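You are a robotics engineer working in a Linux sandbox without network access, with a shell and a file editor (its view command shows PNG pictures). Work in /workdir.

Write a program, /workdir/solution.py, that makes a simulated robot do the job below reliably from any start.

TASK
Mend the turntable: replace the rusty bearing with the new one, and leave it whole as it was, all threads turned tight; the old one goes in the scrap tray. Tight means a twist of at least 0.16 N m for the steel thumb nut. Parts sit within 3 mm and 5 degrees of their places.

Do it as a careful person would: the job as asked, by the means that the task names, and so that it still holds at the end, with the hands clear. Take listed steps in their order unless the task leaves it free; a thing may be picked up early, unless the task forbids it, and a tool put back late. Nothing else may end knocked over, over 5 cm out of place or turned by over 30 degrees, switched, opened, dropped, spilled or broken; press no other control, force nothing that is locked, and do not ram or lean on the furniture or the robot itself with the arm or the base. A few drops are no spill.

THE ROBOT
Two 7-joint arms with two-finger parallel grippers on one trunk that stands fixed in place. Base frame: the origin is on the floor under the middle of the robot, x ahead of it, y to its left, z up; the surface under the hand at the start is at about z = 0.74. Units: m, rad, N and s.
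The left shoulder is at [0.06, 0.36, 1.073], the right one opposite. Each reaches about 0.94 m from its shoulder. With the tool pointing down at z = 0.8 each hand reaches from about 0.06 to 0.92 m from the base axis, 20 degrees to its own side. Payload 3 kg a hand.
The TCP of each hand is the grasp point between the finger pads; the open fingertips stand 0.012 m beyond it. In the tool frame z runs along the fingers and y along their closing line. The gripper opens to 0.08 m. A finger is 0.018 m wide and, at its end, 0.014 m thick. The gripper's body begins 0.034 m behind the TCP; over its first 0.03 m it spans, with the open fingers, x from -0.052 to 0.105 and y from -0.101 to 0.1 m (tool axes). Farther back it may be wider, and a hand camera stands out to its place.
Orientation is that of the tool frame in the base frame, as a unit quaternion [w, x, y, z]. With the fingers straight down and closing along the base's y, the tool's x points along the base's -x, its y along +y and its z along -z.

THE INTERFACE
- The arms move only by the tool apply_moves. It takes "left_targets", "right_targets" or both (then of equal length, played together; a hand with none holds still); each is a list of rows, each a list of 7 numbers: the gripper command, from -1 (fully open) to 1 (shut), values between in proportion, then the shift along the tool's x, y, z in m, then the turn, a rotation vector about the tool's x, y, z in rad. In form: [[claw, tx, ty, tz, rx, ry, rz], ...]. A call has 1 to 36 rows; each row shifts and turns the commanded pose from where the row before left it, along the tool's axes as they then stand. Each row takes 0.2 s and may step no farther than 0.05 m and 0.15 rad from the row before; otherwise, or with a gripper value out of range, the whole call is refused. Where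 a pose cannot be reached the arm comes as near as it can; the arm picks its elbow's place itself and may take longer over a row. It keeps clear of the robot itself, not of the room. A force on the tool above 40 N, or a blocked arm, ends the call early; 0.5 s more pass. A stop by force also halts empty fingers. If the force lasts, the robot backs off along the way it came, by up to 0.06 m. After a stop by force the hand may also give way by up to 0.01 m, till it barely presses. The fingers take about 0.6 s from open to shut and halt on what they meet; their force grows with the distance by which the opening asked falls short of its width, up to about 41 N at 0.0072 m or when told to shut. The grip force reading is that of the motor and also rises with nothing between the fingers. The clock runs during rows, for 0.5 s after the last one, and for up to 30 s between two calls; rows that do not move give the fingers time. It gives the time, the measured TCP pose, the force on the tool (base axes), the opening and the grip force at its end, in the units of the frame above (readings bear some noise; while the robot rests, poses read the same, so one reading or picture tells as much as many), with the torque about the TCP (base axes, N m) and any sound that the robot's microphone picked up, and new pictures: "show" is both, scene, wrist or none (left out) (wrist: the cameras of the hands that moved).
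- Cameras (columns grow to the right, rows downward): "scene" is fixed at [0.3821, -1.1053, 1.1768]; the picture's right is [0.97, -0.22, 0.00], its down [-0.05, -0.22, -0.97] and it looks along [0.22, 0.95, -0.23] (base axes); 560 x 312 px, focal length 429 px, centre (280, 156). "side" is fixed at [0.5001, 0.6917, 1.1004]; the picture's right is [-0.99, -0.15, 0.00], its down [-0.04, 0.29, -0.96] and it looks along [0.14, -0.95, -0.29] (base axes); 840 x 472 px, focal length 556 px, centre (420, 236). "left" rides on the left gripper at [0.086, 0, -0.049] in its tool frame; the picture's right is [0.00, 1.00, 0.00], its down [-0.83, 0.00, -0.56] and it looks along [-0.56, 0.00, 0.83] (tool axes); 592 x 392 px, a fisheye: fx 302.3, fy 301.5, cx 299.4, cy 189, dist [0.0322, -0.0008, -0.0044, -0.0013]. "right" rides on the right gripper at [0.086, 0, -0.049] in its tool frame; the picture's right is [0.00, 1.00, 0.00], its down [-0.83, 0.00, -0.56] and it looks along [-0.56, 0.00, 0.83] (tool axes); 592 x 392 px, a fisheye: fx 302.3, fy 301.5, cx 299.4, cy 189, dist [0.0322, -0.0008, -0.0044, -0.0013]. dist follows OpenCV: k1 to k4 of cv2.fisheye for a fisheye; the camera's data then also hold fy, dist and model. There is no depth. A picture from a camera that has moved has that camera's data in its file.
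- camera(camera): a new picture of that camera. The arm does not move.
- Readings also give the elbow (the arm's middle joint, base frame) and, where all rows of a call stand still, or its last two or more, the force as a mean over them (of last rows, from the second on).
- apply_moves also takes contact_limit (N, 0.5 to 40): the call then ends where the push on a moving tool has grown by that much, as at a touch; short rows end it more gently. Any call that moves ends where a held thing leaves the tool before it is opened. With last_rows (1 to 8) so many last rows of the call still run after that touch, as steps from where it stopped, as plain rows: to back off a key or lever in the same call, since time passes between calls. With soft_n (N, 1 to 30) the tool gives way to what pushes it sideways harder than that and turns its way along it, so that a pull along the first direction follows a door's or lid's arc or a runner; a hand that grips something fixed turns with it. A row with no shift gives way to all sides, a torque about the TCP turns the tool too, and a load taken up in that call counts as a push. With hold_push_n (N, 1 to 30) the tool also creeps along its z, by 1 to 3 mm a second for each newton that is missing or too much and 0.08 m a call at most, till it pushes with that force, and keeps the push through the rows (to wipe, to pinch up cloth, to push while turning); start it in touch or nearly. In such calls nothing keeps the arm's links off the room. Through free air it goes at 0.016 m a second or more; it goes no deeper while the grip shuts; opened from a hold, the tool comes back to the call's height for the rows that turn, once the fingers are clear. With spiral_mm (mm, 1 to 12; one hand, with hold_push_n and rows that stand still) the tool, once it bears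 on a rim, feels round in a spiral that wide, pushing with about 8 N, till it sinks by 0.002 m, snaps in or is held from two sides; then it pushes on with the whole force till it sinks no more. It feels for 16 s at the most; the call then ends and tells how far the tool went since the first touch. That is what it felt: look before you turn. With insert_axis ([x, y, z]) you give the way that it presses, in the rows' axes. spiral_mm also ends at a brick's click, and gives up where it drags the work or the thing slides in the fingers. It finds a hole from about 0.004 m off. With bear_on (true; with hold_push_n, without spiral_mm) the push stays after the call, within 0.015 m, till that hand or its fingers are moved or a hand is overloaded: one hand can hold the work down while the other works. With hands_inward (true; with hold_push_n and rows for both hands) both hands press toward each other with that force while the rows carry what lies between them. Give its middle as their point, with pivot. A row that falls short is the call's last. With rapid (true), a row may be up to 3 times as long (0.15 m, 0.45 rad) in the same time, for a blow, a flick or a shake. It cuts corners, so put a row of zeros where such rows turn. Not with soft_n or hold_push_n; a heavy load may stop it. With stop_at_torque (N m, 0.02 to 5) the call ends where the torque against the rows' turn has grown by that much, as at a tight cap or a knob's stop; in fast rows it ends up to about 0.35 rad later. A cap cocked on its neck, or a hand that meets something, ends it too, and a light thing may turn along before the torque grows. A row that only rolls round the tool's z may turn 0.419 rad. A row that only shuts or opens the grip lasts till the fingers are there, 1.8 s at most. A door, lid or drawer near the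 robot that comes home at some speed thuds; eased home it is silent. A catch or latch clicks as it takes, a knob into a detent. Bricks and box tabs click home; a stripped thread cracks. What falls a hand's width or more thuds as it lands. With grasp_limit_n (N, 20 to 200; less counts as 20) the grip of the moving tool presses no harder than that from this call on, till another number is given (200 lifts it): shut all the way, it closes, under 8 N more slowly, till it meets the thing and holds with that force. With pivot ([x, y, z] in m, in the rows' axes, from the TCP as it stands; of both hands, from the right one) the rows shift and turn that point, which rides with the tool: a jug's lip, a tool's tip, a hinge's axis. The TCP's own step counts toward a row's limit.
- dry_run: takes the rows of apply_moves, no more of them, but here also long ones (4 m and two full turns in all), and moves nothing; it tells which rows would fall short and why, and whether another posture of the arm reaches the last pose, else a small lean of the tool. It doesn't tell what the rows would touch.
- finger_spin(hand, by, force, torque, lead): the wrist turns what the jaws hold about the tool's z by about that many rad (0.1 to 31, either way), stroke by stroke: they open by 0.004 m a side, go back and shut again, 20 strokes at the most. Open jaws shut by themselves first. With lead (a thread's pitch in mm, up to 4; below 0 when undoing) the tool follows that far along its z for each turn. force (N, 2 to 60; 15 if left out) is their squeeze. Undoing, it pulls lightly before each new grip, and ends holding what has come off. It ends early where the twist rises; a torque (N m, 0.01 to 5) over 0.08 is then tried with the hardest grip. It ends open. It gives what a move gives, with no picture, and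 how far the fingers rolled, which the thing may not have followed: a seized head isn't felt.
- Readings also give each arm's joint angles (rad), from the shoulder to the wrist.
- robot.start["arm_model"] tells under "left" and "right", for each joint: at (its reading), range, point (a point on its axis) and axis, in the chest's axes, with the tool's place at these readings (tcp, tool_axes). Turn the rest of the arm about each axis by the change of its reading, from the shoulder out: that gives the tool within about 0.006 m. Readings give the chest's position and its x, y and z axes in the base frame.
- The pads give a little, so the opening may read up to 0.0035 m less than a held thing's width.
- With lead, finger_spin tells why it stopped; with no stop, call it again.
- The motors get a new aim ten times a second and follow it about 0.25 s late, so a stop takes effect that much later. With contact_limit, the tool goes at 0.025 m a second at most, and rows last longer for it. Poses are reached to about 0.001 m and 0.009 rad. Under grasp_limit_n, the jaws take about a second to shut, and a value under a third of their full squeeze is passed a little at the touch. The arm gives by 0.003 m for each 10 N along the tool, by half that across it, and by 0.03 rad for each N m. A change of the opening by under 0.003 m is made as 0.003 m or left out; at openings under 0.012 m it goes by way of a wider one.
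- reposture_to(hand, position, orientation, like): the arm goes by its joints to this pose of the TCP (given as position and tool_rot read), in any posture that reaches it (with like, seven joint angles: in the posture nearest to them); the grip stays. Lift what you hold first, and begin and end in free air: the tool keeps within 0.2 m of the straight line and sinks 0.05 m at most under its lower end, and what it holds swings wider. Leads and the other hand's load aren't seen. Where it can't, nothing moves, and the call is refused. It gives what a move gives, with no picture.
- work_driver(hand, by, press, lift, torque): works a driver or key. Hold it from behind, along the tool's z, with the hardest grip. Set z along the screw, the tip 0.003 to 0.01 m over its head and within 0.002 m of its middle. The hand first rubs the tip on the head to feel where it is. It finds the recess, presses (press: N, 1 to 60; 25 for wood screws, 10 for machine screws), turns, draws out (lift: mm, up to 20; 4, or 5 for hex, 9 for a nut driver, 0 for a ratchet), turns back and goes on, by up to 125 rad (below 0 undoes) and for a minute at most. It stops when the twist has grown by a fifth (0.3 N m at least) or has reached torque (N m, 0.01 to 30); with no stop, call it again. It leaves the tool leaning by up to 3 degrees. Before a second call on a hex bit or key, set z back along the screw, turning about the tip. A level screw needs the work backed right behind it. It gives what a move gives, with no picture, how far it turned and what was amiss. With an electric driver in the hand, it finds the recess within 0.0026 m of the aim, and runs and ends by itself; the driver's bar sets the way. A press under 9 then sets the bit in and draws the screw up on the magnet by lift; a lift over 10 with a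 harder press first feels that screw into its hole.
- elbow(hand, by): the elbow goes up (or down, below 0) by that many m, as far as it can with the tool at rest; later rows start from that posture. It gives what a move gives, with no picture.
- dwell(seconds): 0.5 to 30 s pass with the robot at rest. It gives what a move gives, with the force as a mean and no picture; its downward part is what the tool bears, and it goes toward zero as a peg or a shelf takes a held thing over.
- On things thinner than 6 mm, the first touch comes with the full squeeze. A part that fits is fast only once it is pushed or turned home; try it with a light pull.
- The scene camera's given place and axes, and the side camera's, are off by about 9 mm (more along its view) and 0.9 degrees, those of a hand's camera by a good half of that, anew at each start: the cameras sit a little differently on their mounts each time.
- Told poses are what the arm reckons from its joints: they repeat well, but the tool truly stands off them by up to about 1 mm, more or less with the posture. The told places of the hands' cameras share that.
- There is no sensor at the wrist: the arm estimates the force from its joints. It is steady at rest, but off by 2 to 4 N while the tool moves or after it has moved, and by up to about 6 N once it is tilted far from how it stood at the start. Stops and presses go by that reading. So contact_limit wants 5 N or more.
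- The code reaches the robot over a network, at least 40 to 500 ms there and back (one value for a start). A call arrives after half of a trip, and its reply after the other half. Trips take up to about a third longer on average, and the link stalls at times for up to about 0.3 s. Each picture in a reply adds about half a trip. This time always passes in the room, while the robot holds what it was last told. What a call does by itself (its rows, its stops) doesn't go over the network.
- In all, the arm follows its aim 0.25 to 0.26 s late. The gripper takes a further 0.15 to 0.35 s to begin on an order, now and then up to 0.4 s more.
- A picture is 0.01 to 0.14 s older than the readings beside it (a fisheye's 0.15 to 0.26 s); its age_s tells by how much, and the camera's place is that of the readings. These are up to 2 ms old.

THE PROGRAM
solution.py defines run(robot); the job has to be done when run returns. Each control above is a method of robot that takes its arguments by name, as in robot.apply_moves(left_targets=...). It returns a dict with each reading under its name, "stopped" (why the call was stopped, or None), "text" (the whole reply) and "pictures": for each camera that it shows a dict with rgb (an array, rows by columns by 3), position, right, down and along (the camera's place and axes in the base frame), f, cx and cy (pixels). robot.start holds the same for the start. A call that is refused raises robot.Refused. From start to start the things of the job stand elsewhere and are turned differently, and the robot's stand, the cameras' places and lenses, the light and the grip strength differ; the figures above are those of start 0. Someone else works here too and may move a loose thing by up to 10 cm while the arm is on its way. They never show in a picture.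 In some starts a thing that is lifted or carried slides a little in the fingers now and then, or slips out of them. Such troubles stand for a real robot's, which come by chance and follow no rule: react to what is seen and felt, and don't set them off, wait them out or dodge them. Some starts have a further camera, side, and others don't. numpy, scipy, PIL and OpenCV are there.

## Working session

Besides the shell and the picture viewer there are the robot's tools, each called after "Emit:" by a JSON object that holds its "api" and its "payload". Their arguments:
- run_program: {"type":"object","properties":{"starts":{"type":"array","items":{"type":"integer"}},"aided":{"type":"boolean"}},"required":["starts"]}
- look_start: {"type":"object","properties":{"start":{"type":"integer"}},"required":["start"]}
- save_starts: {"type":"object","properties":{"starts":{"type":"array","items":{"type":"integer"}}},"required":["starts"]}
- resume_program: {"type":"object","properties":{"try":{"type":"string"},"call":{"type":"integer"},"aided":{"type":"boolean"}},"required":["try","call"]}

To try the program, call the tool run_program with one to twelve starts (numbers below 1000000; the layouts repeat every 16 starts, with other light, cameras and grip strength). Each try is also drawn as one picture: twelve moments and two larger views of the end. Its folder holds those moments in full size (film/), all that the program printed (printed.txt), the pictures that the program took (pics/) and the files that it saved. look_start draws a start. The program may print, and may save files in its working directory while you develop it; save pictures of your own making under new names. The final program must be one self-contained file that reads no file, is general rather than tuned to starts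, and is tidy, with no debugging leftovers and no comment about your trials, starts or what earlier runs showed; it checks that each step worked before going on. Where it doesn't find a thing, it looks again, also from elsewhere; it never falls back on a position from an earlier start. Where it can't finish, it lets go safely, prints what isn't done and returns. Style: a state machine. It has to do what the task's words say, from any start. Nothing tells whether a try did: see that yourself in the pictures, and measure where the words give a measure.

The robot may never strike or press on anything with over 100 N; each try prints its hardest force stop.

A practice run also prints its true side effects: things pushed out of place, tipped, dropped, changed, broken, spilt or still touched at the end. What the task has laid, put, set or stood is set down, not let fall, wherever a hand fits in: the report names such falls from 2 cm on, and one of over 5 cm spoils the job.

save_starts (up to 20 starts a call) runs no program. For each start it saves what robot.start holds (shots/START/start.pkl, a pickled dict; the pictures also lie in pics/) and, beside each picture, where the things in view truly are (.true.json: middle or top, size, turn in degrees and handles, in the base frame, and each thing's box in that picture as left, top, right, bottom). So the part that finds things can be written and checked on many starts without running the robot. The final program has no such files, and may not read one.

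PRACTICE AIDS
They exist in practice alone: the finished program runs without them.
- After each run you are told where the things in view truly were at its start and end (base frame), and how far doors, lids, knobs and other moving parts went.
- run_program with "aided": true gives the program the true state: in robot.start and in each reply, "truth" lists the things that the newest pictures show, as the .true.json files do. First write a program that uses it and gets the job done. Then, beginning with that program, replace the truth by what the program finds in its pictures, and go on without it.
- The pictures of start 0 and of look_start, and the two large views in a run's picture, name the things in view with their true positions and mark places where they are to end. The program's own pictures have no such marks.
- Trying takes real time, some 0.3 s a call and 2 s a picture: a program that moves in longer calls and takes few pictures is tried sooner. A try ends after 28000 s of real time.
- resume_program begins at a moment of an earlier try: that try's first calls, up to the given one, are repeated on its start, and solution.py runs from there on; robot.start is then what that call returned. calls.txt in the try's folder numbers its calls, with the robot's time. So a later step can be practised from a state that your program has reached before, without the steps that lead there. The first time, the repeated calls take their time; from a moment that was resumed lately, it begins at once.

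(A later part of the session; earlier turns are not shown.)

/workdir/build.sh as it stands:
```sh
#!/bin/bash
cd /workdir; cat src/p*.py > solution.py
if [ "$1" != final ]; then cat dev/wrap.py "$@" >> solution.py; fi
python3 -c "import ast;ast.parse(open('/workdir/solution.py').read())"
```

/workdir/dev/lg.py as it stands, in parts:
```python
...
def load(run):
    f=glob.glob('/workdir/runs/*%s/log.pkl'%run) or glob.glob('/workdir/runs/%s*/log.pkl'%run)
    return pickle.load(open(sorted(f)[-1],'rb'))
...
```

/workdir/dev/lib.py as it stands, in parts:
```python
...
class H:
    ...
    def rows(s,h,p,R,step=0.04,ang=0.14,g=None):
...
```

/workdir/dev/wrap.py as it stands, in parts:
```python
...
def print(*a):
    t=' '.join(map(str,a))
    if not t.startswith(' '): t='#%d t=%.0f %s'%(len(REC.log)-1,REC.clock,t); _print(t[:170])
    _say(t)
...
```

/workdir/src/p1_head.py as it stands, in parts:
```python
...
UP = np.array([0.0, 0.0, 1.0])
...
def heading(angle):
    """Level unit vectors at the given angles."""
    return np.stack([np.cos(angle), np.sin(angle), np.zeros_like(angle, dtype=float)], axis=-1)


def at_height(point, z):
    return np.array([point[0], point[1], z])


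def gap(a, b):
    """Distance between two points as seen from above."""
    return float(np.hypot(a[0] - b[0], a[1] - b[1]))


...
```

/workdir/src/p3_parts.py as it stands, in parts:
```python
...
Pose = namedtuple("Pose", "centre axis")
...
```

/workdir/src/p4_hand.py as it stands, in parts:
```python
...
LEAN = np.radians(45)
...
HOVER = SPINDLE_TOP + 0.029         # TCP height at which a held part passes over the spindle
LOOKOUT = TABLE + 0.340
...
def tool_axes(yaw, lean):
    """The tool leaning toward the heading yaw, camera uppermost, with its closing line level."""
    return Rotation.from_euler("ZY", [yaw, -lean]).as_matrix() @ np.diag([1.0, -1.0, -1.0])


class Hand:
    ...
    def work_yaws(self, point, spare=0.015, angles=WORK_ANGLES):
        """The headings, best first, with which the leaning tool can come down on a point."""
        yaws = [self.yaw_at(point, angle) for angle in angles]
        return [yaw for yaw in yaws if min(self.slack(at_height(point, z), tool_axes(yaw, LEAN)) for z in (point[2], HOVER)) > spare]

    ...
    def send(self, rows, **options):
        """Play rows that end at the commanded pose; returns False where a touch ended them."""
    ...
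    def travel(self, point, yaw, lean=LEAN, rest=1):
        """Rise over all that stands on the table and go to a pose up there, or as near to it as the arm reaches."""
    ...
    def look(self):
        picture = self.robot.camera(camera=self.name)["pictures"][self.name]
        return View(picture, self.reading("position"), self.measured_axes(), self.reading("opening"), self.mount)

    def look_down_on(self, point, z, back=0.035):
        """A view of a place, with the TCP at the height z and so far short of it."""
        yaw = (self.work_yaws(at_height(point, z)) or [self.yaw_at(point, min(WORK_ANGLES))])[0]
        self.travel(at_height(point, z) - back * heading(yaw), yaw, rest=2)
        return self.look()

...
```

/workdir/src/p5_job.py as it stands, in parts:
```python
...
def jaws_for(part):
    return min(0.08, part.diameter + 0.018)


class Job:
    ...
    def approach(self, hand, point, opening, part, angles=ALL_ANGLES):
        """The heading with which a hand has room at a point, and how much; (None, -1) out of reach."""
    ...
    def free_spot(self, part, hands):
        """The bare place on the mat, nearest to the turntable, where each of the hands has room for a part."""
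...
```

```bash
cd /workdir && cat runs/020_start107/notes.txt; echo ------; tail -20 runs/020_start104/notes.txt; echo -----; tail -20 runs/020_start105/notes.txt; python3 dev/nudge.py 020; cat dev/off.py dev/show.py dev/lg.py dev/nudge.py
```

```text
     sits red dust cap 1.0
       #26 t=48 take_off/feel_to/lift_to/move/play ['heard: pop']
     down red dust cap 0.6
     axis [-0.5 -0.8  1.3] 0.0
     sits steel thumb nut 1.0
     down steel thumb nut 1.0
     sits blue collar 1.0
     down blue collar 0.3
     sits white platter 1.0
     down white platter -0.3
     sits brass sleeve 1.0
     down brass sleeve 0.6
     sits black index disc 1.0
     down black index disc -0.2
     sits rusty bearing 1.0
     room scrap 8.0 0.8
     down rusty bearing 0.0
     room new bearing -0.9 1.05
     held new bearing [ 0.2 -0.1 -1.4] 0.67
     on 0.0
     sits new bearing 1.0
     room black index disc 12.0 1.05
       #186 t=338 fetch/lift_to/move/play ['stopped in row 4 (left hand): the held thing left the tool; the commanded pose is now the measured one']
#186 t=338 The black index disc slipped out of the fingers.
#186 t=338 Not done.
------
     down steel thumb nut 1.9
     sits blue collar 1.0
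     down blue collar -0.4
     sits white platter 1.0
     down white platter -1.0
     sits brass sleeve 1.0
     down brass sleeve 0.2
     sits black index disc 1.0
     down black index disc 0.3
     sits rusty bearing 1.0
     room scrap 8.3 1.05
     down rusty bearing -0.4
     room new bearing 5.4 1.05
     held new bearing [-1.1  0.3  2. ] 0.64
     on 0.1
     sits new bearing 1.0
     room black index disc 12.0 0.55
       #186 t=329 fetch/lift_to/move/play ['stopped in row 5 (left hand): the held thing left the tool; the commanded pose is now the measured one']
#186 t=329 The black index disc slipped out of the fingers.
#186 t=329 Not done.
-----
     down white platter -0.2
     sits brass sleeve 1.0
     down brass sleeve 0.4
     sits black index disc 1.0
     down black index disc -0.2
     sits rusty bearing 1.0
     room scrap 8.5 5.23
     down rusty bearing 0.5
     room new bearing 6.0 0.8
     held new bearing [-0.9 -0.2  0.2] 0.61
     on 1.4
     sits new bearing 1.0
     room black index disc 12.0 1.05
     room black index disc 12.0 1.05
#192 t=364 Setback in 'fetch': the black index disc is not to be seen
     room black index disc 12.0 1.05
#197 t=372 Setback in 'fetch': the black index disc is not to be seen
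     room black index disc 12.0 1.05
#202 t=381 Setback in 'fetch': the black index disc is not to be seen
#202 t=381 Not done.
020_start103 194 195 brass sleeve [-55. -19.   0.] 0.0 fetch/move/play
020_start104 186 SLIP black index disc fetch/lift_to/move/play
020_start105 187 188 black index disc [-2. 99.  0.] 0.0 fetch/move/play
020_start107 186 SLIP black index disc fetch/lift_to/move/play
020_start97 203 204 brass sleeve [-16. -91.   0.] 0.0 fetch/move/play
import sys; sys.path.insert(0,'/workdir/dev')
from lg import *
import json,os,time
exec(''.join(open(f).read() for f in sorted(glob.glob('/workdir/src/p*.py'))))
np.set_printoptions(precision=2,suppress=True,linewidth=200)
def mkview(p,last,cam,mount=np.zeros(6)):
    w,x,y,z=last[cam+'_tool_rot']
    return View(pic(p) if 'png' in p else p,np.array(last[cam+'_position']),Rotation.from_quat([x,y,z,w]).as_matrix(),last[cam+'_opening'],mount)
def sv(s,mount=np.zeros(6)): return mkview(s['p'],s['last'],s['cam'],mount)
def things(s):
    th={}
    for f in glob.glob(f'/workdir/shots/{s}/pics/*.true.json'):
        for t in json.load(open(f))['things']: th[t['name']]=t
    return th
def draw(v,pts=(),k=2,cols=((255,0,0),(0,255,0),(255,255,0),(0,255,255))):
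    im=np.clip(v.rgb*200*(0.6+0.4*v.visible[...,None]),0,255).astype(np.uint8); im=cv2.resize(im,None,fx=k,fy=k,interpolation=cv2.INTER_CUBIC)
    for i,P in enumerate(pts):
        px=P if P.shape[-1]==2 else v.project(P)
        for q in px.reshape(-1,2): cv2.circle(im,tuple(np.round((q+0.5)*k-0.5).astype(int)),1,cols[i%len(cols)],-1)
    return im
import sys; sys.path.insert(0,'/workdir/dev')
from lg import *
from scipy.spatial.transform import Rotation
np.set_printoptions(precision=1,suppress=True,linewidth=220)
log=load(sys.argv[1]); a,b=int(sys.argv[2]),int(sys.argv[3]); names=sys.argv[4:]
for i in range(a,min(b+1,len(log))):
    n,k,r,tag=log[i]
    h='left' if ('left_targets' in k or k.get('hand')=='left' or k.get('camera')=='left') else 'right'
    if n=='camera':
        tr=[(t['name'],t.get('centre'),t.get('tilt')) for t in r.get('truth') or [] if any(x in t['name'] for x in names)]
        print(i,tag[-40:],'PIC',tr); continue
    rows=k.get(h+'_targets',[])
    o={x:y for x,y in k.items() if 'targets' not in x}
    w,x,y,z=r[h+'_tool_rot']; R=Rotation.from_quat([x,y,z,w]).as_matrix()
    print(i,'%.0f'%r['clock'],tag[-40:],h[0],len(rows),o if o else '',np.array(r[h+'_position'])*1e3,'lean%.1f'%np.degrees(np.arccos(-R[2,2])),'F',np.array(r[h+'_contact_force']),'op%.1f g%.0f'%(r[h+'_opening']*1e3,r[h+'_grasp_force']),(r['stopped'] or '')[:90])
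import sys,pickle,cv2,numpy as np,glob
def load(run):
    f=glob.glob('/workdir/runs/*%s/log.pkl'%run) or glob.glob('/workdir/runs/%s*/log.pkl'%run)
    return pickle.load(open(sorted(f)[-1],'rb'))
def pic(p):
    q={k:(np.array(v) if isinstance(v,list) else v) for k,v in p.items() if k!='png'}
    q['rgb']=cv2.imdecode(p['png'],1)[:,:,::-1].copy(); return q
def shots(log):
    last=None; truth={}; out=[]
    for i,(n,k,r,tag) in enumerate(log):
        if 'clock' in r: last=r
        for t in r.get('truth') or []: truth[t['name']]=t
        for c,p in r['pictures'].items(): out.append(dict(i=i,tag=tag,cam=c,p=p,last=last,truth=dict(truth)))
    return out
def montage(ims,nc,path='/workdir/v/a.png',sc=1.0):
    h=max(i.shape[0] for i in ims); w=max(i.shape[1] for i in ims); o=[]
    for i in ims:
        if i.ndim==2: i=np.dstack([i]*3)
        z=np.zeros((h,w,3),np.uint8); z[:i.shape[0],:i.shape[1]]=i; o.append(z)
    while len(o)%nc: o.append(0*o[0])
    m=np.vstack([np.hstack(o[i:i+nc]) for i in range(0,len(o),nc)])
    if sc!=1: m=cv2.resize(m,None,fx=sc,fy=sc,interpolation=cv2.INTER_AREA if sc<1 else cv2.INTER_CUBIC)
    cv2.imwrite(path,m[:,:,::-1])
def label(im,t):
    im=np.ascontiguousarray(im); cv2.putText(im,t,(6,18),0,0.55,(0,0,0),3); cv2.putText(im,t,(6,18),0,0.55,(255,255,0),1); return im
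if __name__=='__main__':
    S=shots(load(sys.argv[1])); sc=float(sys.argv[2]); nc=int(sys.argv[3]); ims=[]
    for t in sys.argv[4:]:
        for s in S:
            if (t.isdigit() and s['i']==int(t)) or (not t.isdigit() and s['tag'].startswith(t)): ims.append(label(pic(s['p'])['rgb'],'%d %s'%(s['i'],s['tag'])))
    montage(ims,nc,sc=sc)
import sys; sys.path.insert(0,'/workdir/dev')
from lg import *
for f in sorted(sum([glob.glob('/workdir/runs/%s*/log.pkl'%a) for a in sys.argv[1:]],[])):
    log=pickle.load(open(f,'rb')); last={}; touched={}
    for i,(n,k,r,tag) in enumerate(log):
        j=r.get('job') or {}
        if j.get('held'): touched[j['held']]=i
        if 'left the tool' in (r.get('stopped') or ''): print(f.split('/')[-2],i,'SLIP',j.get('held'),tag)
        for t in r.get('truth') or []:
            if 'centre' not in t or 'yaw' not in t or 'shirt' in t['name']: continue
            nm=t['name']
            if nm in last:
                i0,t0=last[nm]
                d=np.array(t['centre'])-t0['centre']; dy=(t['yaw']-t0['yaw']+180)%360-180
                if (np.hypot(*d[:2])>0.0035 or (abs(dy)>3 and ('base' in nm or 'tray' in nm))) and touched.get(nm,-1)<i0-1 and j.get('held')!=nm: print(f.split('/')[-2],i0,i,nm,(d*1e3).round(),dy,tag[-40:])
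            last[nm]=(i,t)
```

```bash
cd /workdir && python3 dev/show.py 020_start107 178 190 disc; python3 dev/show.py 020_start104 178 190 disc; python3 dev/show.py 020_start105 184 200 disc; python3 dev/lg.py 020_start107 1 2 180 182 188 190 2>&1 | tail -2
```

```text
178 fit/hover PIC [('black index disc', [0.588, 0.234, 0.747], 0)]
179 329 fetch/travel/move/play l 10  [587.7 234.1 892. ] lean45.2 F [ 0.6 -1.2 -0.5] op65.8 g0 
180 fetch PIC [('black index disc', [0.588, 0.234, 0.747], 0)]
181 332 fetch/move/play l 6  [586.7 234.1 793.2] lean45.2 F [ 1.   1.1 -0.9] op65.8 g0 
182 fetch PIC [('black index disc', [0.588, 0.234, 0.747], 0)]
183 333 fetch/move/play l 1  [587.3 233.4 779.1] lean45.3 F [ 1.   0.8 -0.4] op65.8 g0 
184 335 fetch/close_on/feel_to/lift_to/move/play l 5 {'contact_limit': 8} [587.2 233.1 759.6] lean45.2 F [ 2.   2.8 -0.4] op65.8 g0 
185 337 fetch/close_on/grip/play l 1 {'grasp_limit_n': 200} [587.2 233.1 759.6] lean45.2 F [ 2.1  2.9 -0.7] op46.3 g44 
186 338 fetch/lift_to/move/play l 5  [586.5 233.5 848.7] lean45.1 F [ 0.7  0.6 -2.4] op17.2 g0 stopped in row 4 (left hand): the held thing left the tool; the commanded pose is now the 
187 339 up/look_down_on/travel/lift_to/move/play l 2  [586.4 233.1 891.9] lean44.9 F [-0.6  2.  -0.2] op0.0 g32 
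188 341 give_up/look_down_on/travel/move/play l 5  [562.  207.6 942.1] lean45.0 F [ 0.   2.7 -0.5] op0.0 g31 
189 give_up/look_down_on PIC [('black index disc', [0.587, 0.234, 0.747], 0)]
190 343 give_up/look_down_on/travel/move/play l 7  [ 537.2  184.5 1080.3] lean44.9 F [ 0.3  0.9 -1.1] op0.0 g31 
178 fit/hover PIC [('black index disc', [0.662, 0.23, 0.747], 0)]
179 320 fetch/travel/move/play l 8  [662.  229.4 892.1] lean45.2 F [ 0.1 -0.5  1.8] op66.1 g0 
180 fetch PIC [('black index disc', [0.662, 0.23, 0.747], 0)]
181 323 fetch/move/play l 6  [661.9 228.5 794.1] lean45.2 F [-1.9 -1.2  2.6] op66.1 g0 
182 fetch PIC [('black index disc', [0.662, 0.23, 0.747], 0)]
183 324 fetch/move/play l 1  [662.  230.  779.4] lean45.2 F [-0.4 -3.   0.9] op66.1 g0 
184 326 fetch/close_on/feel_to/lift_to/move/play l 5 {'contact_limit': 8} [661.5 229.6 759. ] lean45.2 F [-1.  -1.5  2.4] op66.1 g0 
185 328 fetch/close_on/grip/play l 1 {'grasp_limit_n': 200} [661.4 229.6 758.9] lean45.2 F [-1.1 -1.7  2.5] op46.8 g41 
186 329 fetch/lift_to/move/play l 5  [662.1 229.5 868. ] lean44.8 F [-0.1 -0.8  1.5] op0.0 g32 stopped in row 5 (left hand): the held thing left the tool; the commanded pose is now the 
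187 330 up/look_down_on/travel/lift_to/move/play l 1  [661.9 230.  891.4] lean44.7 F [ 0.2 -0.2  0.8] op0.0 g32 
188 332 give_up/look_down_on/travel/move/play l 6  [638.2 203.1 942.5] lean44.8 F [-0.8 -1.1  0.4] op0.0 g32 
189 give_up/look_down_on PIC [('black index disc', [0.663, 0.23, 0.747], 0)]
190 334 give_up/look_down_on/travel/move/play l 7  [ 613.7  178.5 1080. ] lean44.9 F [ 0.  -2.6  3.4] op0.0 g32 
184 355 fit/hover/travel/move/play r 3  [542.4 -43.  895.7] lean45.0 F [ 1.6 -1.  -0.7] op50.1 g0 
185 fit/hover PIC [('black index disc', [0.393, 0.028, 0.747], 0)]
186 358 fetch/travel/move/play r 8  [391.2  27.9 891.7] lean45.0 F [ 0.8 -0.6  0.1] op66.1 g0 
187 fetch PIC [('black index disc', [0.393, 0.028, 0.747], 0)]
188 360 fetch/move/play r 6  [392.4  27.  794.2] lean45.0 F [ 2.  -0.9 -0.9] op66.1 g0 
189 fetch PIC [('black index disc', [0.391, 0.127, 0.747], 0)]
190 362 fetch/travel/lift_to/move/play r 4  [392.   27.2 891.8] lean44.9 F [ 2.4 -0.2  0.2] op66.1 g0 
191 364 fetch/travel/move/play r 3  [392.   27.4 891.7] lean45.0 F [ 2.  -0.6  0.2] op66.1 g0 
192 fetch PIC [('black index disc', [0.391, 0.127, 0.747], 0)]
193 366 regroup/lift_to/move/play r 1  [392.1  27.4 891.7] lean45.0 F [ 2.1 -0.6  0.1] op66.1 g0 
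194 368 /find_base/look_down_on/travel/move/play r 10  [ 510.6  -26.5 1080.6] lean45.0 F [ 0.7 -1.6 -0.3] op66.1 g0 
195 regroup/find_base/look_down_on PIC [('black index disc', [0.391, 0.127, 0.747], 0)]
196 372 fetch/travel/move/play r 10  [392.   28.3 892.3] lean45.1 F [ 1.2 -1.7 -0.1] op66.1 g0 
197 fetch PIC [('black index disc', [0.391, 0.127, 0.747], 0)]
198 374 regroup/lift_to/move/play r 1  [392.1  28.3 892.4] lean45.1 F [ 1.2 -1.7 -0.1] op66.1 g0 
199 377 /find_base/look_down_on/travel/move/play r 10  [ 511.   -27.5 1080.6] lean45.0 F [ 0.4  0.2 -0.4] op66.1 g0 
200 regroup/find_base/look_down_on PIC [('black index disc', [0.391, 0.127, 0.747], 0)]
```

```bash
cd /workdir && python3 dev/lg.py 020_start105 1 2 189 192 195 197
```

```text
(no output)
```

View /workdir/v/a.png

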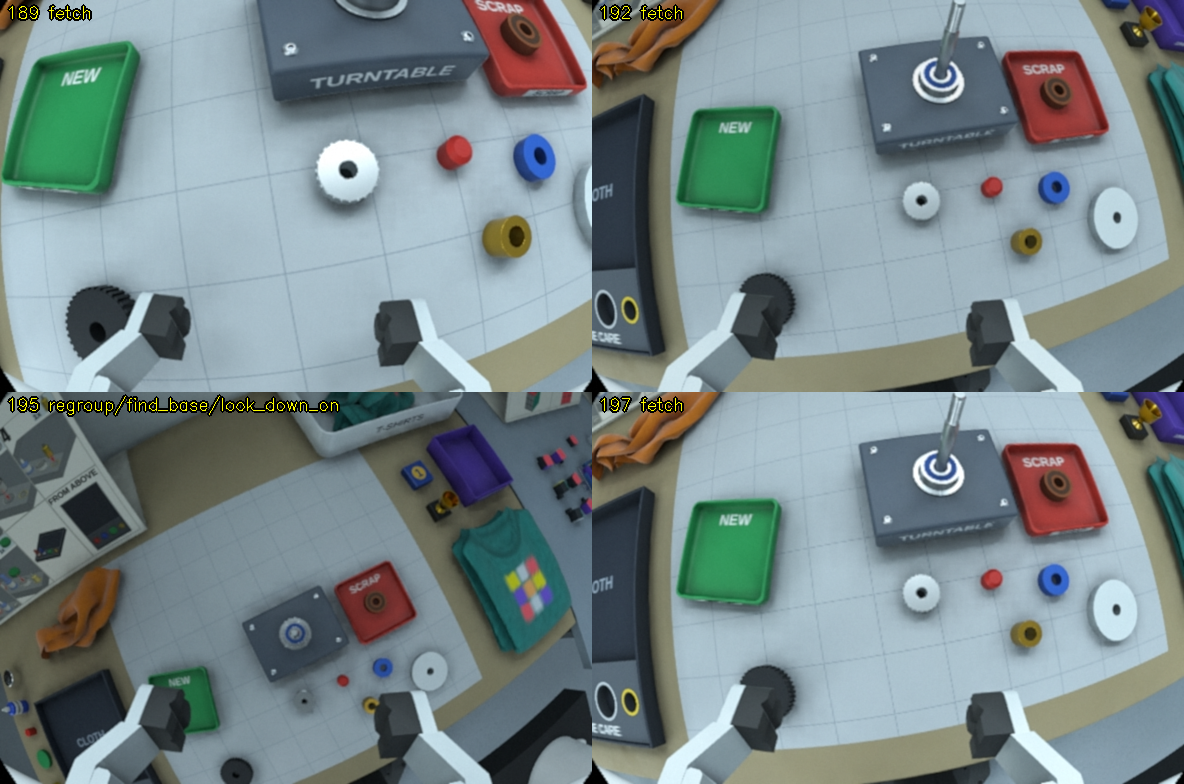

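```bash
cd /workdir && ls runs | head -40 | tr '\n' ' '; ls runs/020_start107 runs/020_start107/film; grep -l "left the tool" runs/*/calls.txt runs/*/printed.txt runs/*/notes.txt 2>/dev/null; tail -5 runs/020_start107/calls.txt; cat runs/020_start107/printed.txt; ls -la --time-style=full-iso runs/020_start107 runs/020_start110| head -30; ls dev; ls -la --time-style=full-iso solution.py
```

```text
002_start0 003_start0 004_start0 005_start0 006_start0 007_start0 008_start0 009_start0 010_start0 011_start0 012_start11 012_start14 012_start3 014_start0 014_start11 014_start14 014_start9 015_start0 015_start11 015_start14 015_start9 016_start0 016_start1 016_start11 016_start14 016_start2 016_start4 016_start5 016_start9 017_start2 018_start2 019_start4 020_start102 020_start103 020_start104 020_start105 020_start106 020_start107 020_start108 020_start109 runs/020_start107:
calls.txt
film
film.png
log.pkl
notes.txt
pics
printed.txt
solution.py

runs/020_start107/film:
00_0s.png
01_18s.png
02_48s.png
03_65s.png
04_83s.png
05_111s.png
06_134s.png
07_172s.png
08_204s.png
09_240s.png
10_298s.png
11_344s.png
runs/007_start0/printed.txt
runs/020_start104/notes.txt
runs/020_start107/notes.txt
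187 339.2 s apply_moves
188 340.9 s apply_moves
189 341.1 s camera
190 343.4 s apply_moves
191 343.6 s camera
#186 t=338 The black index disc slipped out of the fingers.
#186 t=338 Not done.
runs/020_start107:
total 14336
drwxr-xr-x  4 agent agent     4096 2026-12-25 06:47:41.005264601 +0000 .
drwxr-xr-x 46 agent agent     4096 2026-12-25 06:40:40.229283497 +0000 ..
-rw-r--r--  1 agent agent     4246 1970-01-01 00:00:00.000000000 +0000 calls.txt
drwxr-xr-x  2 agent agent     4096 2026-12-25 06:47:40.969264602 +0000 film
-rw-r--r--  1 agent agent  1452172 1970-01-01 00:00:00.000000000 +0000 film.png
-rw-r--r--  1 agent agent 13131268 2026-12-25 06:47:08.481266061 +0000 log.pkl
-rw-r--r--  1 agent agent      898 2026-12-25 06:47:08.482922977 +0000 notes.txt
drwxr-xr-x  2 agent agent     4096 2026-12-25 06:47:08.402358960 +0000 pics
-rw-r--r--  1 agent agent       81 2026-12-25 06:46:59.041266485 +0000 printed.txt
-rw-r--r--  1 agent agent    59424 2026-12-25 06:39:29.924724122 +0000 solution.py

runs/020_start110:
total 22688
drwxr-xr-x  4 agent agent     4096 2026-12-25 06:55:56.157242364 +0000 .
drwxr-xr-x 46 agent agent     4096 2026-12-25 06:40:40.229283497 +0000 ..
-rw-r--r--  1 agent agent     9475 1970-01-01 00:00:00.000000000 +0000 calls.txt
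drwxr-xr-x  2 agent agent     4096 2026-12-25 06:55:56.097242367 +0000 film
-rw-r--r--  1 agent agent  1448664 1970-01-01 00:00:00.000000000 +0000 film.png
-rw-r--r--  1 agent agent 21683281 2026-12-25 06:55:37.405243206 +0000 log.pkl
-rw-r--r--  1 agent agent     1727 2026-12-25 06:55:37.411102736 +0000 notes.txt
drwxr-xr-x  2 agent agent     4096 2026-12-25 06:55:34.457597705 +0000 pics
-rw-r--r--  1 agent agent      125 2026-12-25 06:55:37.325243210 +0000 printed.txt
-rw-r--r--  1 agent agent    59424 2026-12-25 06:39:31.752558991 +0000 solution.py
a1.py
ds.py
e1.py
e10.py
e2.py
e3.py
e4.py
e5.py
e6.py
e7.py
e8.py
e9.py
geo.py
kin.py
lg.py
lib.py
mont.py
nudge.py
off.py
show.py
wrap.py
-rw-r--r-- 1 agent agent 59424 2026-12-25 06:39:03.653287834 +0000 solution.py
```

```bash
cd /workdir && for s in 97 99 102 103 106 108 109 110 111; do echo == $s; grep -E "twist|pushed|snap|seen|wiggled|missed|Setback|held" runs/020_start$s/notes.txt | cut -c1-150; done
```

```text
== 97
     held new bearing [ 1.1 -0.3 -0.2] 0.62
     held black index disc [ 0.  -0.5 -1.2] 0.5
     held brass sleeve [-0.9 -0.3 -1. ] 0.66
     held white platter [ 0.4 -0.5 -2.3] 0.82
     held blue collar [ 0.  -0.5 -1. ] 0.77
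     held steel thumb nut [ 0.7 -0.3 -2.2] 0.73
     twist 0.01 []
     twist 0.02 [ 0.1   0.05 -0.16  0.23  0.26  0.17  0.21  0.41  0.61  0.4   0.36]
     held red dust cap [-0.3 -0.3 -1.8] 0.7
       #347 t=580 fit/push_down/play ['heard: snap']
     pushed 14 -0.8
== 99
     held new bearing [-1.  -0.2  0.8] 0.68
     held black index disc [ 0.6  0.1 -0.8] 0.56
     held brass sleeve [ 0.2  0.2 -0.8] 0.64
     held white platter [ 0.1  0.1 -1.1] 0.9
     held blue collar [ 0.6  0.3 -0.4] 0.77
     held steel thumb nut [-0.4 -0.2 -0.8] 0.78
     twist -0.15 [-0.05 -0.04  0.01  0.02  0.15  0.03  0.04  0.02  0.07 -0.04 -0.11  0.01]
     twist -0.01 [0.26 0.11 0.09 0.02 0.18 0.23 0.21 0.52 0.49 0.43 0.31]
     held red dust cap [ 0.9  0.2 -1.5] 0.86
       #344 t=530 fit/feel_to/lift_to/move/play ['heard: snap']
== 102
     held new bearing [-0.7 -0.8  0.7] 0.72
     held black index disc [ 0.4 -0.4 -1. ] 0.54
     held brass sleeve [ 0.3 -0.4 -1.3] 0.71
     held white platter [ 0.9 -0.2 -1.5] 0.86
     held blue collar [-0.1 -0.7 -0.3] 0.75
     held steel thumb nut [ 0.3 -0.6 -0.6] 0.72
     twist 0.0 []
     twist -0.02 [ 0.03  0.18  0.32  0.18  0.27  0.15  0.17 -0.03  0.2   0.31  0.4   0.37]
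     held red dust cap [ 0.4 -0.5 -1.1] 0.7
       #334 t=570 fit/push_down/play ['heard: snap']
     pushed 14 -0.7
== 103
     held new bearing [ 0.   0.4 -1. ] 0.64
     held black index disc [-0.3 -0.2 -0.4] 0.62
     held brass sleeve [-0.9  0.3 -0.1] 0.72
     held white platter [-0.1  0.3 -1.6] 0.81
     held blue collar [ 0.1  0.1 -0.3] 0.66
     held steel thumb nut [-0.1 -0.1 -0.7] 0.87
     twist -0.14 [0.08 0.2  0.28 0.25 0.32 0.29 0.22 0.23 0.27 0.35 0.13 0.29]
     held red dust cap [ 0.3  0.1 -0.4] 0.79
       #336 t=536 fit/push_down/play ['heard: snap']
     pushed 14 -0.4
== 106
     held new bearing [-0.1 -0.8 -0.2] 0.61
     held black index disc [-0.6 -0.9 -0.1] 0.57
     held brass sleeve [-0.3 -0.9 -0.2] 0.68
     held white platter [-0.1 -0.6 -0.7] 0.91
     held blue collar [ 0.4 -0.8 -0.7] 0.76
     held steel thumb nut [ 0.4 -1.1 -0.2] 0.73
     twist 0.08 []
     twist 0.1 [0.25 0.13 0.09 0.17 0.1  0.16 0.43 0.55 0.41 0.35]
     held red dust cap [-0.2 -0.8  0.1] 0.79
       #333 t=519 fit/push_down/play ['heard: snap']
     pushed 14 -0.4
== 108
     held new bearing [-0.4  1.8 -0.9] 0.79
     held black index disc [ 0.3  2.  -1.1] 0.5
     held brass sleeve [-0.1  1.9 -0.7] 0.72
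     held white platter [-0.1  1.6 -1.6] 0.83
     held blue collar [-0.8  1.7 -0.6] 0.79
     held steel thumb nut [-0.1  2.  -1. ] 0.84
     twist -0.06 []
     twist -0.05 [0.24 0.21 0.22 0.52 0.46 0.42 0.37]
     held red dust cap [-1.2  1.3  6.1] 0.59
       #333 t=547 fit/push_down/play ['heard: snap']
     wiggled -0.5
== 109
     held new bearing [-1.  -0.6  0.8] 0.72
     held black index disc [-0.5 -0.2 -0.4] 0.67
     held brass sleeve [-0.5 -0.6 -1.4] 0.73
     held white platter [ 0.4 -0.5 -0.8] 0.89
     held blue collar [ 0.6 -0.4 -0.8] 0.76
     seen steel thumb nut 0.43
     seen steel thumb nut 0.0
     seen steel thumb nut 0.0
     seen steel thumb nut 0.0
#247 t=413 Setback in 'fetch': the steel thumb nut is not to be seen
     seen steel thumb nut 0.51
     held steel thumb nut [-0.3 -0.4 -0.3] 0.77
     twist -0.08 []
     twist -0.02 [0.28 0.32 0.36 0.33 0.5 ]
     held red dust cap [-0.1 -0.7 -0.8] 0.73
       #334 t=567 fit/feel_to/lift_to/move/play ['heard: snap']
== 110
     held new bearing [-0.3  0.1  1.4] 0.8
     held black index disc [ 0.  -0.2 -1.1] 0.46
     held brass sleeve [ 0.1 -0.  -1.2] 0.61
     held white platter [ 0.5 -0.3 -2.1] 0.61
     held blue collar [-0.3  0.  -0.2] 0.62
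     seen steel thumb nut 0.54
     held steel thumb nut [-0.2  0.1 -1.5] 0.7
     twist 0.0 []
     twist 0.08 [0.21 0.27 0.35 0.29 0.17 0.25 0.14 0.06 0.12 0.38 0.26 0.2 ]
     held red dust cap [ 0.   0.2 -0.2] 0.67
       #406 t=801 fit/push_down/play ['heard: snap']
     pushed 14 -0.6
#408 t=803 Setback in 'fit': the right hand did not get where it was sent (out of reach)
== 111
     held new bearing [ 0.7 -0.6 -0.1] 0.52
     held black index disc [ 0.8 -0.5 -0.6] 0.48
     held brass sleeve [ 0.  -0.6 -0.5] 0.61
     held white platter [-0.3 -0.5 -1.3] 0.85
     held blue collar [ 1.1 -0.9 -0.3] 0.65
     seen steel thumb nut 0.62
     held steel thumb nut [ 0.8 -0.5 -0.6] 0.71
     twist 0.15 [0.14 0.3  0.36 0.32 0.13 0.12]
     held red dust cap [ 0.5 -0.8 -0.3] 0.69
       #324 t=659 fit/push_down/play ['heard: snap']
     pushed 14 -0.5
```

```bash
cd /workdir && cat > dev/nutend.py <<'E'
import sys; sys.path.insert(0,'/workdir/dev')
from lg import *
for f in sorted(sum([glob.glob('/workdir/runs/%s*/log.pkl'%a) for a in sys.argv[1:]],[])):
    log=pickle.load(open(f,'rb')); tr={}; seq=[]
    for i,(n,k,r,tag) in enumerate(log):
        for t in r.get('truth') or []: tr[t['name']]=t
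        nut=[t for t in r.get('truth') or [] if 'thumb' in t['name']]
        if nut and n=='camera' and ('tighten' in tag or 'inspect' in tag or i<3): 
            b=[t for k_,t in tr.items() if 'turntable' in k_ or 'base' in k_][0]
            seq.append((i,nut[0]['centre'][2],nut[0]['yaw']-b['yaw'],b['yaw']))
    if seq: print(f.split('/')[-2],seq[:1],seq[-3:], 'short by',(seq[-1][2]-seq[0][2]+180)%360-180)
E
python3 dev/nutend.py 020; python3 - <<'E'
import sys; sys.path.insert(0,'/workdir/dev')
from lg import *
log=load('020_start111')
for t in log[0][2]['truth']:
    if any(x in t['name'] for x in('nut','turntable','cap','base')): print(t)
E
grep -n "left the tool" -B6 -A6 runs/007_start0/printed.txt | cut -c1-250; python3 dev/lg.py 020_start109 1 2 240 242 245 247
```

```text
020_start102 [(260, 0.854, -110.0, -49.0)] [(264, 0.854, -110.0, -49.0), (321, 0.847, -110.0, -49.0), (340, 0.847, -110.0, -49.0)] short by 0.0
020_start103 [(266, 0.854, 258.0, -106.0)] [(270, 0.854, 258.0, -106.0), (323, 0.847, 258.0, -106.0), (342, 0.847, 258.0, -106.0)] short by 0.0
020_start106 [(261, 0.854, 264.0, -115.0)] [(265, 0.854, 264.0, -115.0), (320, 0.847, 263.0, -115.0), (339, 0.847, 263.0, -115.0)] short by -1.0
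020_start108 [(264, 0.854, 245.0, -73.0)] [(268, 0.854, 245.0, -73.0), (320, 0.847, 244.0, -73.0), (339, 0.847, 244.0, -73.0)] short by -1.0
020_start109 [(268, 0.854, -103.0, -67.0)] [(272, 0.854, -103.0, -67.0), (322, 0.847, -103.0, -67.0), (340, 0.847, -103.0, -67.0)] short by 0.0
020_start110 [(300, 0.854, 251.0, -75.0)] [(304, 0.854, 251.0, -75.0), (393, 0.847, 250.0, -75.0), (413, 0.847, 250.0, -75.0)] short by -1.0
020_start111 [(260, 0.854, 272.0, -117.0)] [(264, 0.854, 272.0, -117.0), (311, 0.847, 272.0, -117.0), (330, 0.847, 272.0, -117.0)] short by 0.0
020_start97 [(274, 0.854, 256.0, -114.0)] [(278, 0.854, 256.0, -114.0), (334, 0.847, 255.0, -114.0), (353, 0.847, 255.0, -114.0)] short by -1.0
020_start99 [(260, 0.854, 260.0, -112.0)] [(264, 0.854, 260.0, -112.0), (332, 0.847, 259.0, -112.0), (350, 0.847, 259.0, -112.0)] short by -1.0
{'name': 'turntable base', 'centre': [0.736, 0.056, 0.802], 'size': [0.12, 0.09, 0.124], 'yaw': -117.0, 'tilt': 0, 'foot_top_z': [0.74, 0.863]}
{'name': 'steel thumb nut', 'centre': [0.736, 0.056, 0.847], 'size': [0.029, 0.029, 0.014], 'yaw': -117.0, 'tilt': 0, 'foot_top_z': [0.84, 0.854]}
{'name': 'red dust cap', 'centre': [0.736, 0.056, 0.863], 'size': [0.016, 0.016, 0.016], 'yaw': -117.0, 'tilt': 0, 'foot_top_z': [0.855, 0.871]}
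1-move t=93.5 [ 0.7198 -0.002   0.8676] F [0.5, -0.8, 0.6] Tz -0.17 o 0.0277 40.8 q [0.93 1.22 1.86]
2-move t=96.0 [ 0.7193 -0.0022  0.8983] F [-0.2, 1.7, -0.8] Tz -0.22 o 0.0277 41.1 q [0.93 1.26 1.86]
3-   TRUTH turntable base [0.719, -0.003, 0.802] -146.0 0 [0.74, 0.863]
4-   TRUTH steel thumb nut [0.719, -0.004, 0.888] 87.0 1 [0.881, 0.895]
5-move t=97.4 [0.606  0.0142 0.8994] F [0.1, -0.5, 1.7] Tz -0.16 o 0.0 31.9 q [0.88 1.06 1.38]
6:     ['heard: thud', 'stopped in row 4 (left hand): the held thing left the tool; the commanded pose is now the measured one']
7-move t=101.2 [0.5499 0.0206 0.7528] F [0.5, -0.2, 1.0] Tz -0.01 o 0.0 31.4 q [1.07 0.78 1.11]
8-     ["stopped in row 8 (left hand): the force on the tool changed by as much as was asked; the commanded pose now lies on the row's line, as far along as the tool got"]
9-grip t=102.4 [0.5497 0.0196 0.7528] F [0.5, 1.3, 1.6] Tz -0.11 o 0.0498 0.1 q [1.07 0.78 1.1 ]
10-   TRUTH steel thumb nut [0.627, 0.053, 0.747] 25.0 180 [0.74, 0.754]
11-move t=114.2 [ 0.7199 -0.0045  0.9191] F [-2.5, 4.9, 2.4] Tz -0.53 o 0.0799 0.0 q [-0.22  0.58 -1.69]
12-move t=118.7 [ 0.7198 -0.004   0.8441] F [-0.5, 3.4, 2.1] Tz -0.33 o 0.0479 0.0 q [-0.18  0.51 -1.63]
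```

View /workdir/v/a.png

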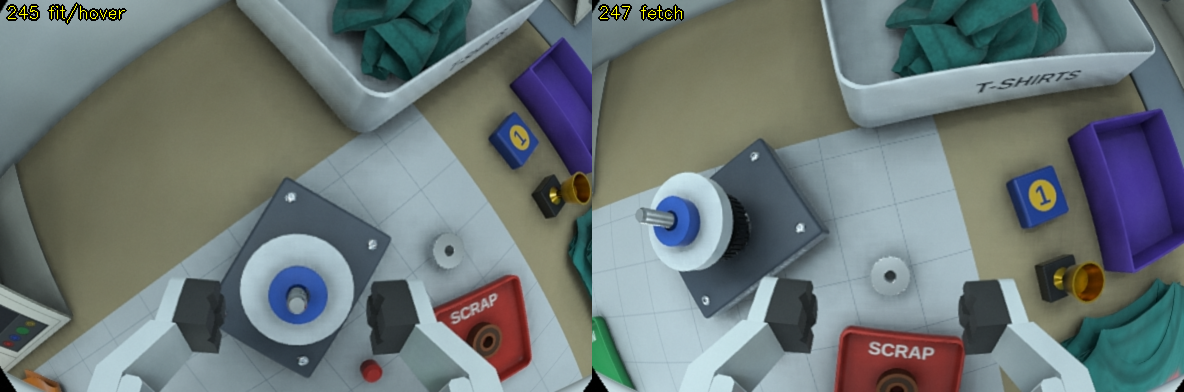

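```bash
cd /workdir && cat > dev/e11.py <<'E'

def PREPARE(job):
    rng=np.random.default_rng(int(abs(job.hands[0].point.sum())*1e6)%100000)
    spots={}
    def park():
        hand,part=job.hand,job.held
        spot=job.free_spot(part,[hand]); yaw=job.approach(hand,spot,jaws_for(part),part)[0]
        share=rng.uniform(0.05,1.0); a=hand.point.copy(); b=at_height(spot,HOVER); y0=hand.yaw
        n=int(np.ceil(max(gap(a,b)/0.03,abs(yaw-y0)/0.135))); rows=[]
        for i in range(1,n+1):
            s=i/n; place=a+s*(b-a); hand.yaw=y0+s*(yaw-y0); axes=tool_axes(hand.yaw,LEAN)
            rows.append([-1.0 if s>share-2.5/n else hand.claw,*map(float,(place-hand.point)@hand.axes),*map(float,Rotation.from_matrix(hand.axes.T@axes).as_rotvec())])
            hand.point,hand.axes=place,axes
        hand.claw=-1.0; hand.send(rows); job.held=None
        job.robot.dwell(seconds=2); hand.look_down_on(job.base,LOOKOUT)
        t=REC.truth[part.name]; print('     DROP',part.name,round(share,2),t['centre'],t['tilt'],round(gap(t['centre'],job.base),3))
        c=np.array(t['centre'])
        if gap(c,job.base)<0.004: 
            job.stack.append(part); return job.decide
        job.loose[part]=Pose(c,UP)
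        if hand.work_yaws(at_height(c,HOVER)):
            hand.look_down_on(c,HOVER+0.08,0.08)
            yaw=hand.work_yaws(at_height(c,HOVER))[0]
            for back,side in ((0.11,0.09),(0.11,-0.09),(0,0)):
                hand.travel(at_height(c,HOVER)-back*heading(yaw)+side*heading(yaw+np.pi/2),yaw,rest=2); hand.look()
        return job.decide if job.stack else None
    job.park=park; job.scrap=park
E
./build.sh dev/e11.py; cat dev/ds.py; cat /tmp/t5.py /tmp/t6.py 2>/dev/null | head -80
```

```text
exec(open('/workdir/dev/off.py').read())
def parts(): return {p.name:p for p in [RUSTY,NEW]+UPPER_PARTS}
def dataset(runs,tags=('fetch','set_down')):
    for f in sorted(sum([glob.glob('/workdir/runs/%s*/log.pkl'%a) for a in runs],[])):
        log=pickle.load(open(f,'rb'))
        for s in shots(log):
            if s['i']==0 or not any(s['tag'].endswith(t) for t in tags): continue
            j=log[s['i']][2]['job']
            s['job']=j; s['run']=f.split('/')[-2]; s['now']={t['name']:t for t in log[s['i']][2].get('truth') or []}
            s['view']=lambda s=s,j=j: sv(s,j['mount'][s['cam']])
            yield s
exec(open('/workdir/dev/ds.py').read())
import pickle
P=parts(); T={n:[] for n in P}; F={n:[] for n in P}
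D=list(dataset(sys.argv[1:]))
for s in D[::2]:
    v=s['view'](); tcp=np.array(s['last'][s['cam']+'_position']); tr=s['truth']
    for n,p in P.items():
        t=s['now'].get(n)
        loose=t and t['centre'][2]<0.76 and not t['tilt']
        floor=t['foot_top_z'][0] if loose else TABLE
        f=find_part(v,p,tcp,0.13,floor)
        if loose and gap(t['centre'],tcp)<0.125 and v.read(v.visible,np.array(t['centre'])+circle(UP,12)*p.diameter/2).min()>0.9:
            m=[(sc,gap(q.centre,t['centre'])) for q,sc in f if gap(q.centre,t['centre'])<0.006]
            T[n].append((*(m[0] if m else (0,0)),gap(t['centre'],tcp),tcp[2],s['run'],s['i']))
        for q,sc in f:
            if not(t and gap(q.centre,t['centre'])<0.01) and gap(q.centre,tr['turntable base']['centre'])>0.08:
                near=min(tr.values(),key=lambda u:gap(u.get('centre',u.get('top')),q.centre))
                F[n].append((round(sc,2),near['name'],s['run'],s['i']))
for n in P:
    a=np.array([x[:4] for x in T[n]]).reshape(-1,4); c=a[:,2]<0.02
    if len(a): print(n,'under:',c.sum(),np.sort(a[c,0])[:4],'err',np.sort(a[c,1])[-3:]*1e3,'aside:',(~c).sum(),np.sort(a[~c,0])[:8],np.median(a[~c,0]))
    print('    false',sorted(F[n])[::-1][:4])
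exec(open('/workdir/dev/ds.py').read())
P=parts(); T={n:[] for n in P}
def comps(view,part,centre):
    top, out = centre + UP * part.height / 2, circle(UP, 36)
    face, ground = top + out * (part.diameter / 2 - 0.003), top + out * (part.diameter / 2 + 0.007)
    d=np.abs(view.read(view.rgb, face) - view.read(view.rgb, ground)).max(axis=1)
    g2=view.read(view.rgb,top+out*(part.diameter/2+0.012)).mean(axis=1)
    return [face_colours(view,part,top,view.visible),np.median(d),np.median(view.read(view.rgb, top + out * part.bore / 5).max(axis=1)),np.median(view.read(view.rgb,face).max(axis=1)),np.median(g2),
      view.read(view.likeness('pale'),top+out*0.0068).mean(),view.read(view.likeness('blue'),top+out*0.0068).mean()]
for s in dataset(['016']):
    v=s['view'](); tcp=np.array(s['last'][s['cam']+'_position'])
    for n,p in P.items():
        t=s['now'].get(n)
        if t and t['centre'][2]<0.76 and not t['tilt'] and gap(t['centre'],tcp)<0.125 and v.read(v.visible,np.array(t['centre'])+circle(UP,12)*p.diameter/2).min()>0.9:
            q,sh=fit_part(v,p,Pose(np.array(t['centre']),UP))
            T[n].append([sh]+comps(v,p,q.centre))
print('share colour contrast bore face ground pale blue')
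for n in P:
    a=np.array(T[n]); print(n,len(a)); print('   ',np.percentile(a,[0,5,50,100],axis=0).T.round(2).tolist())
```

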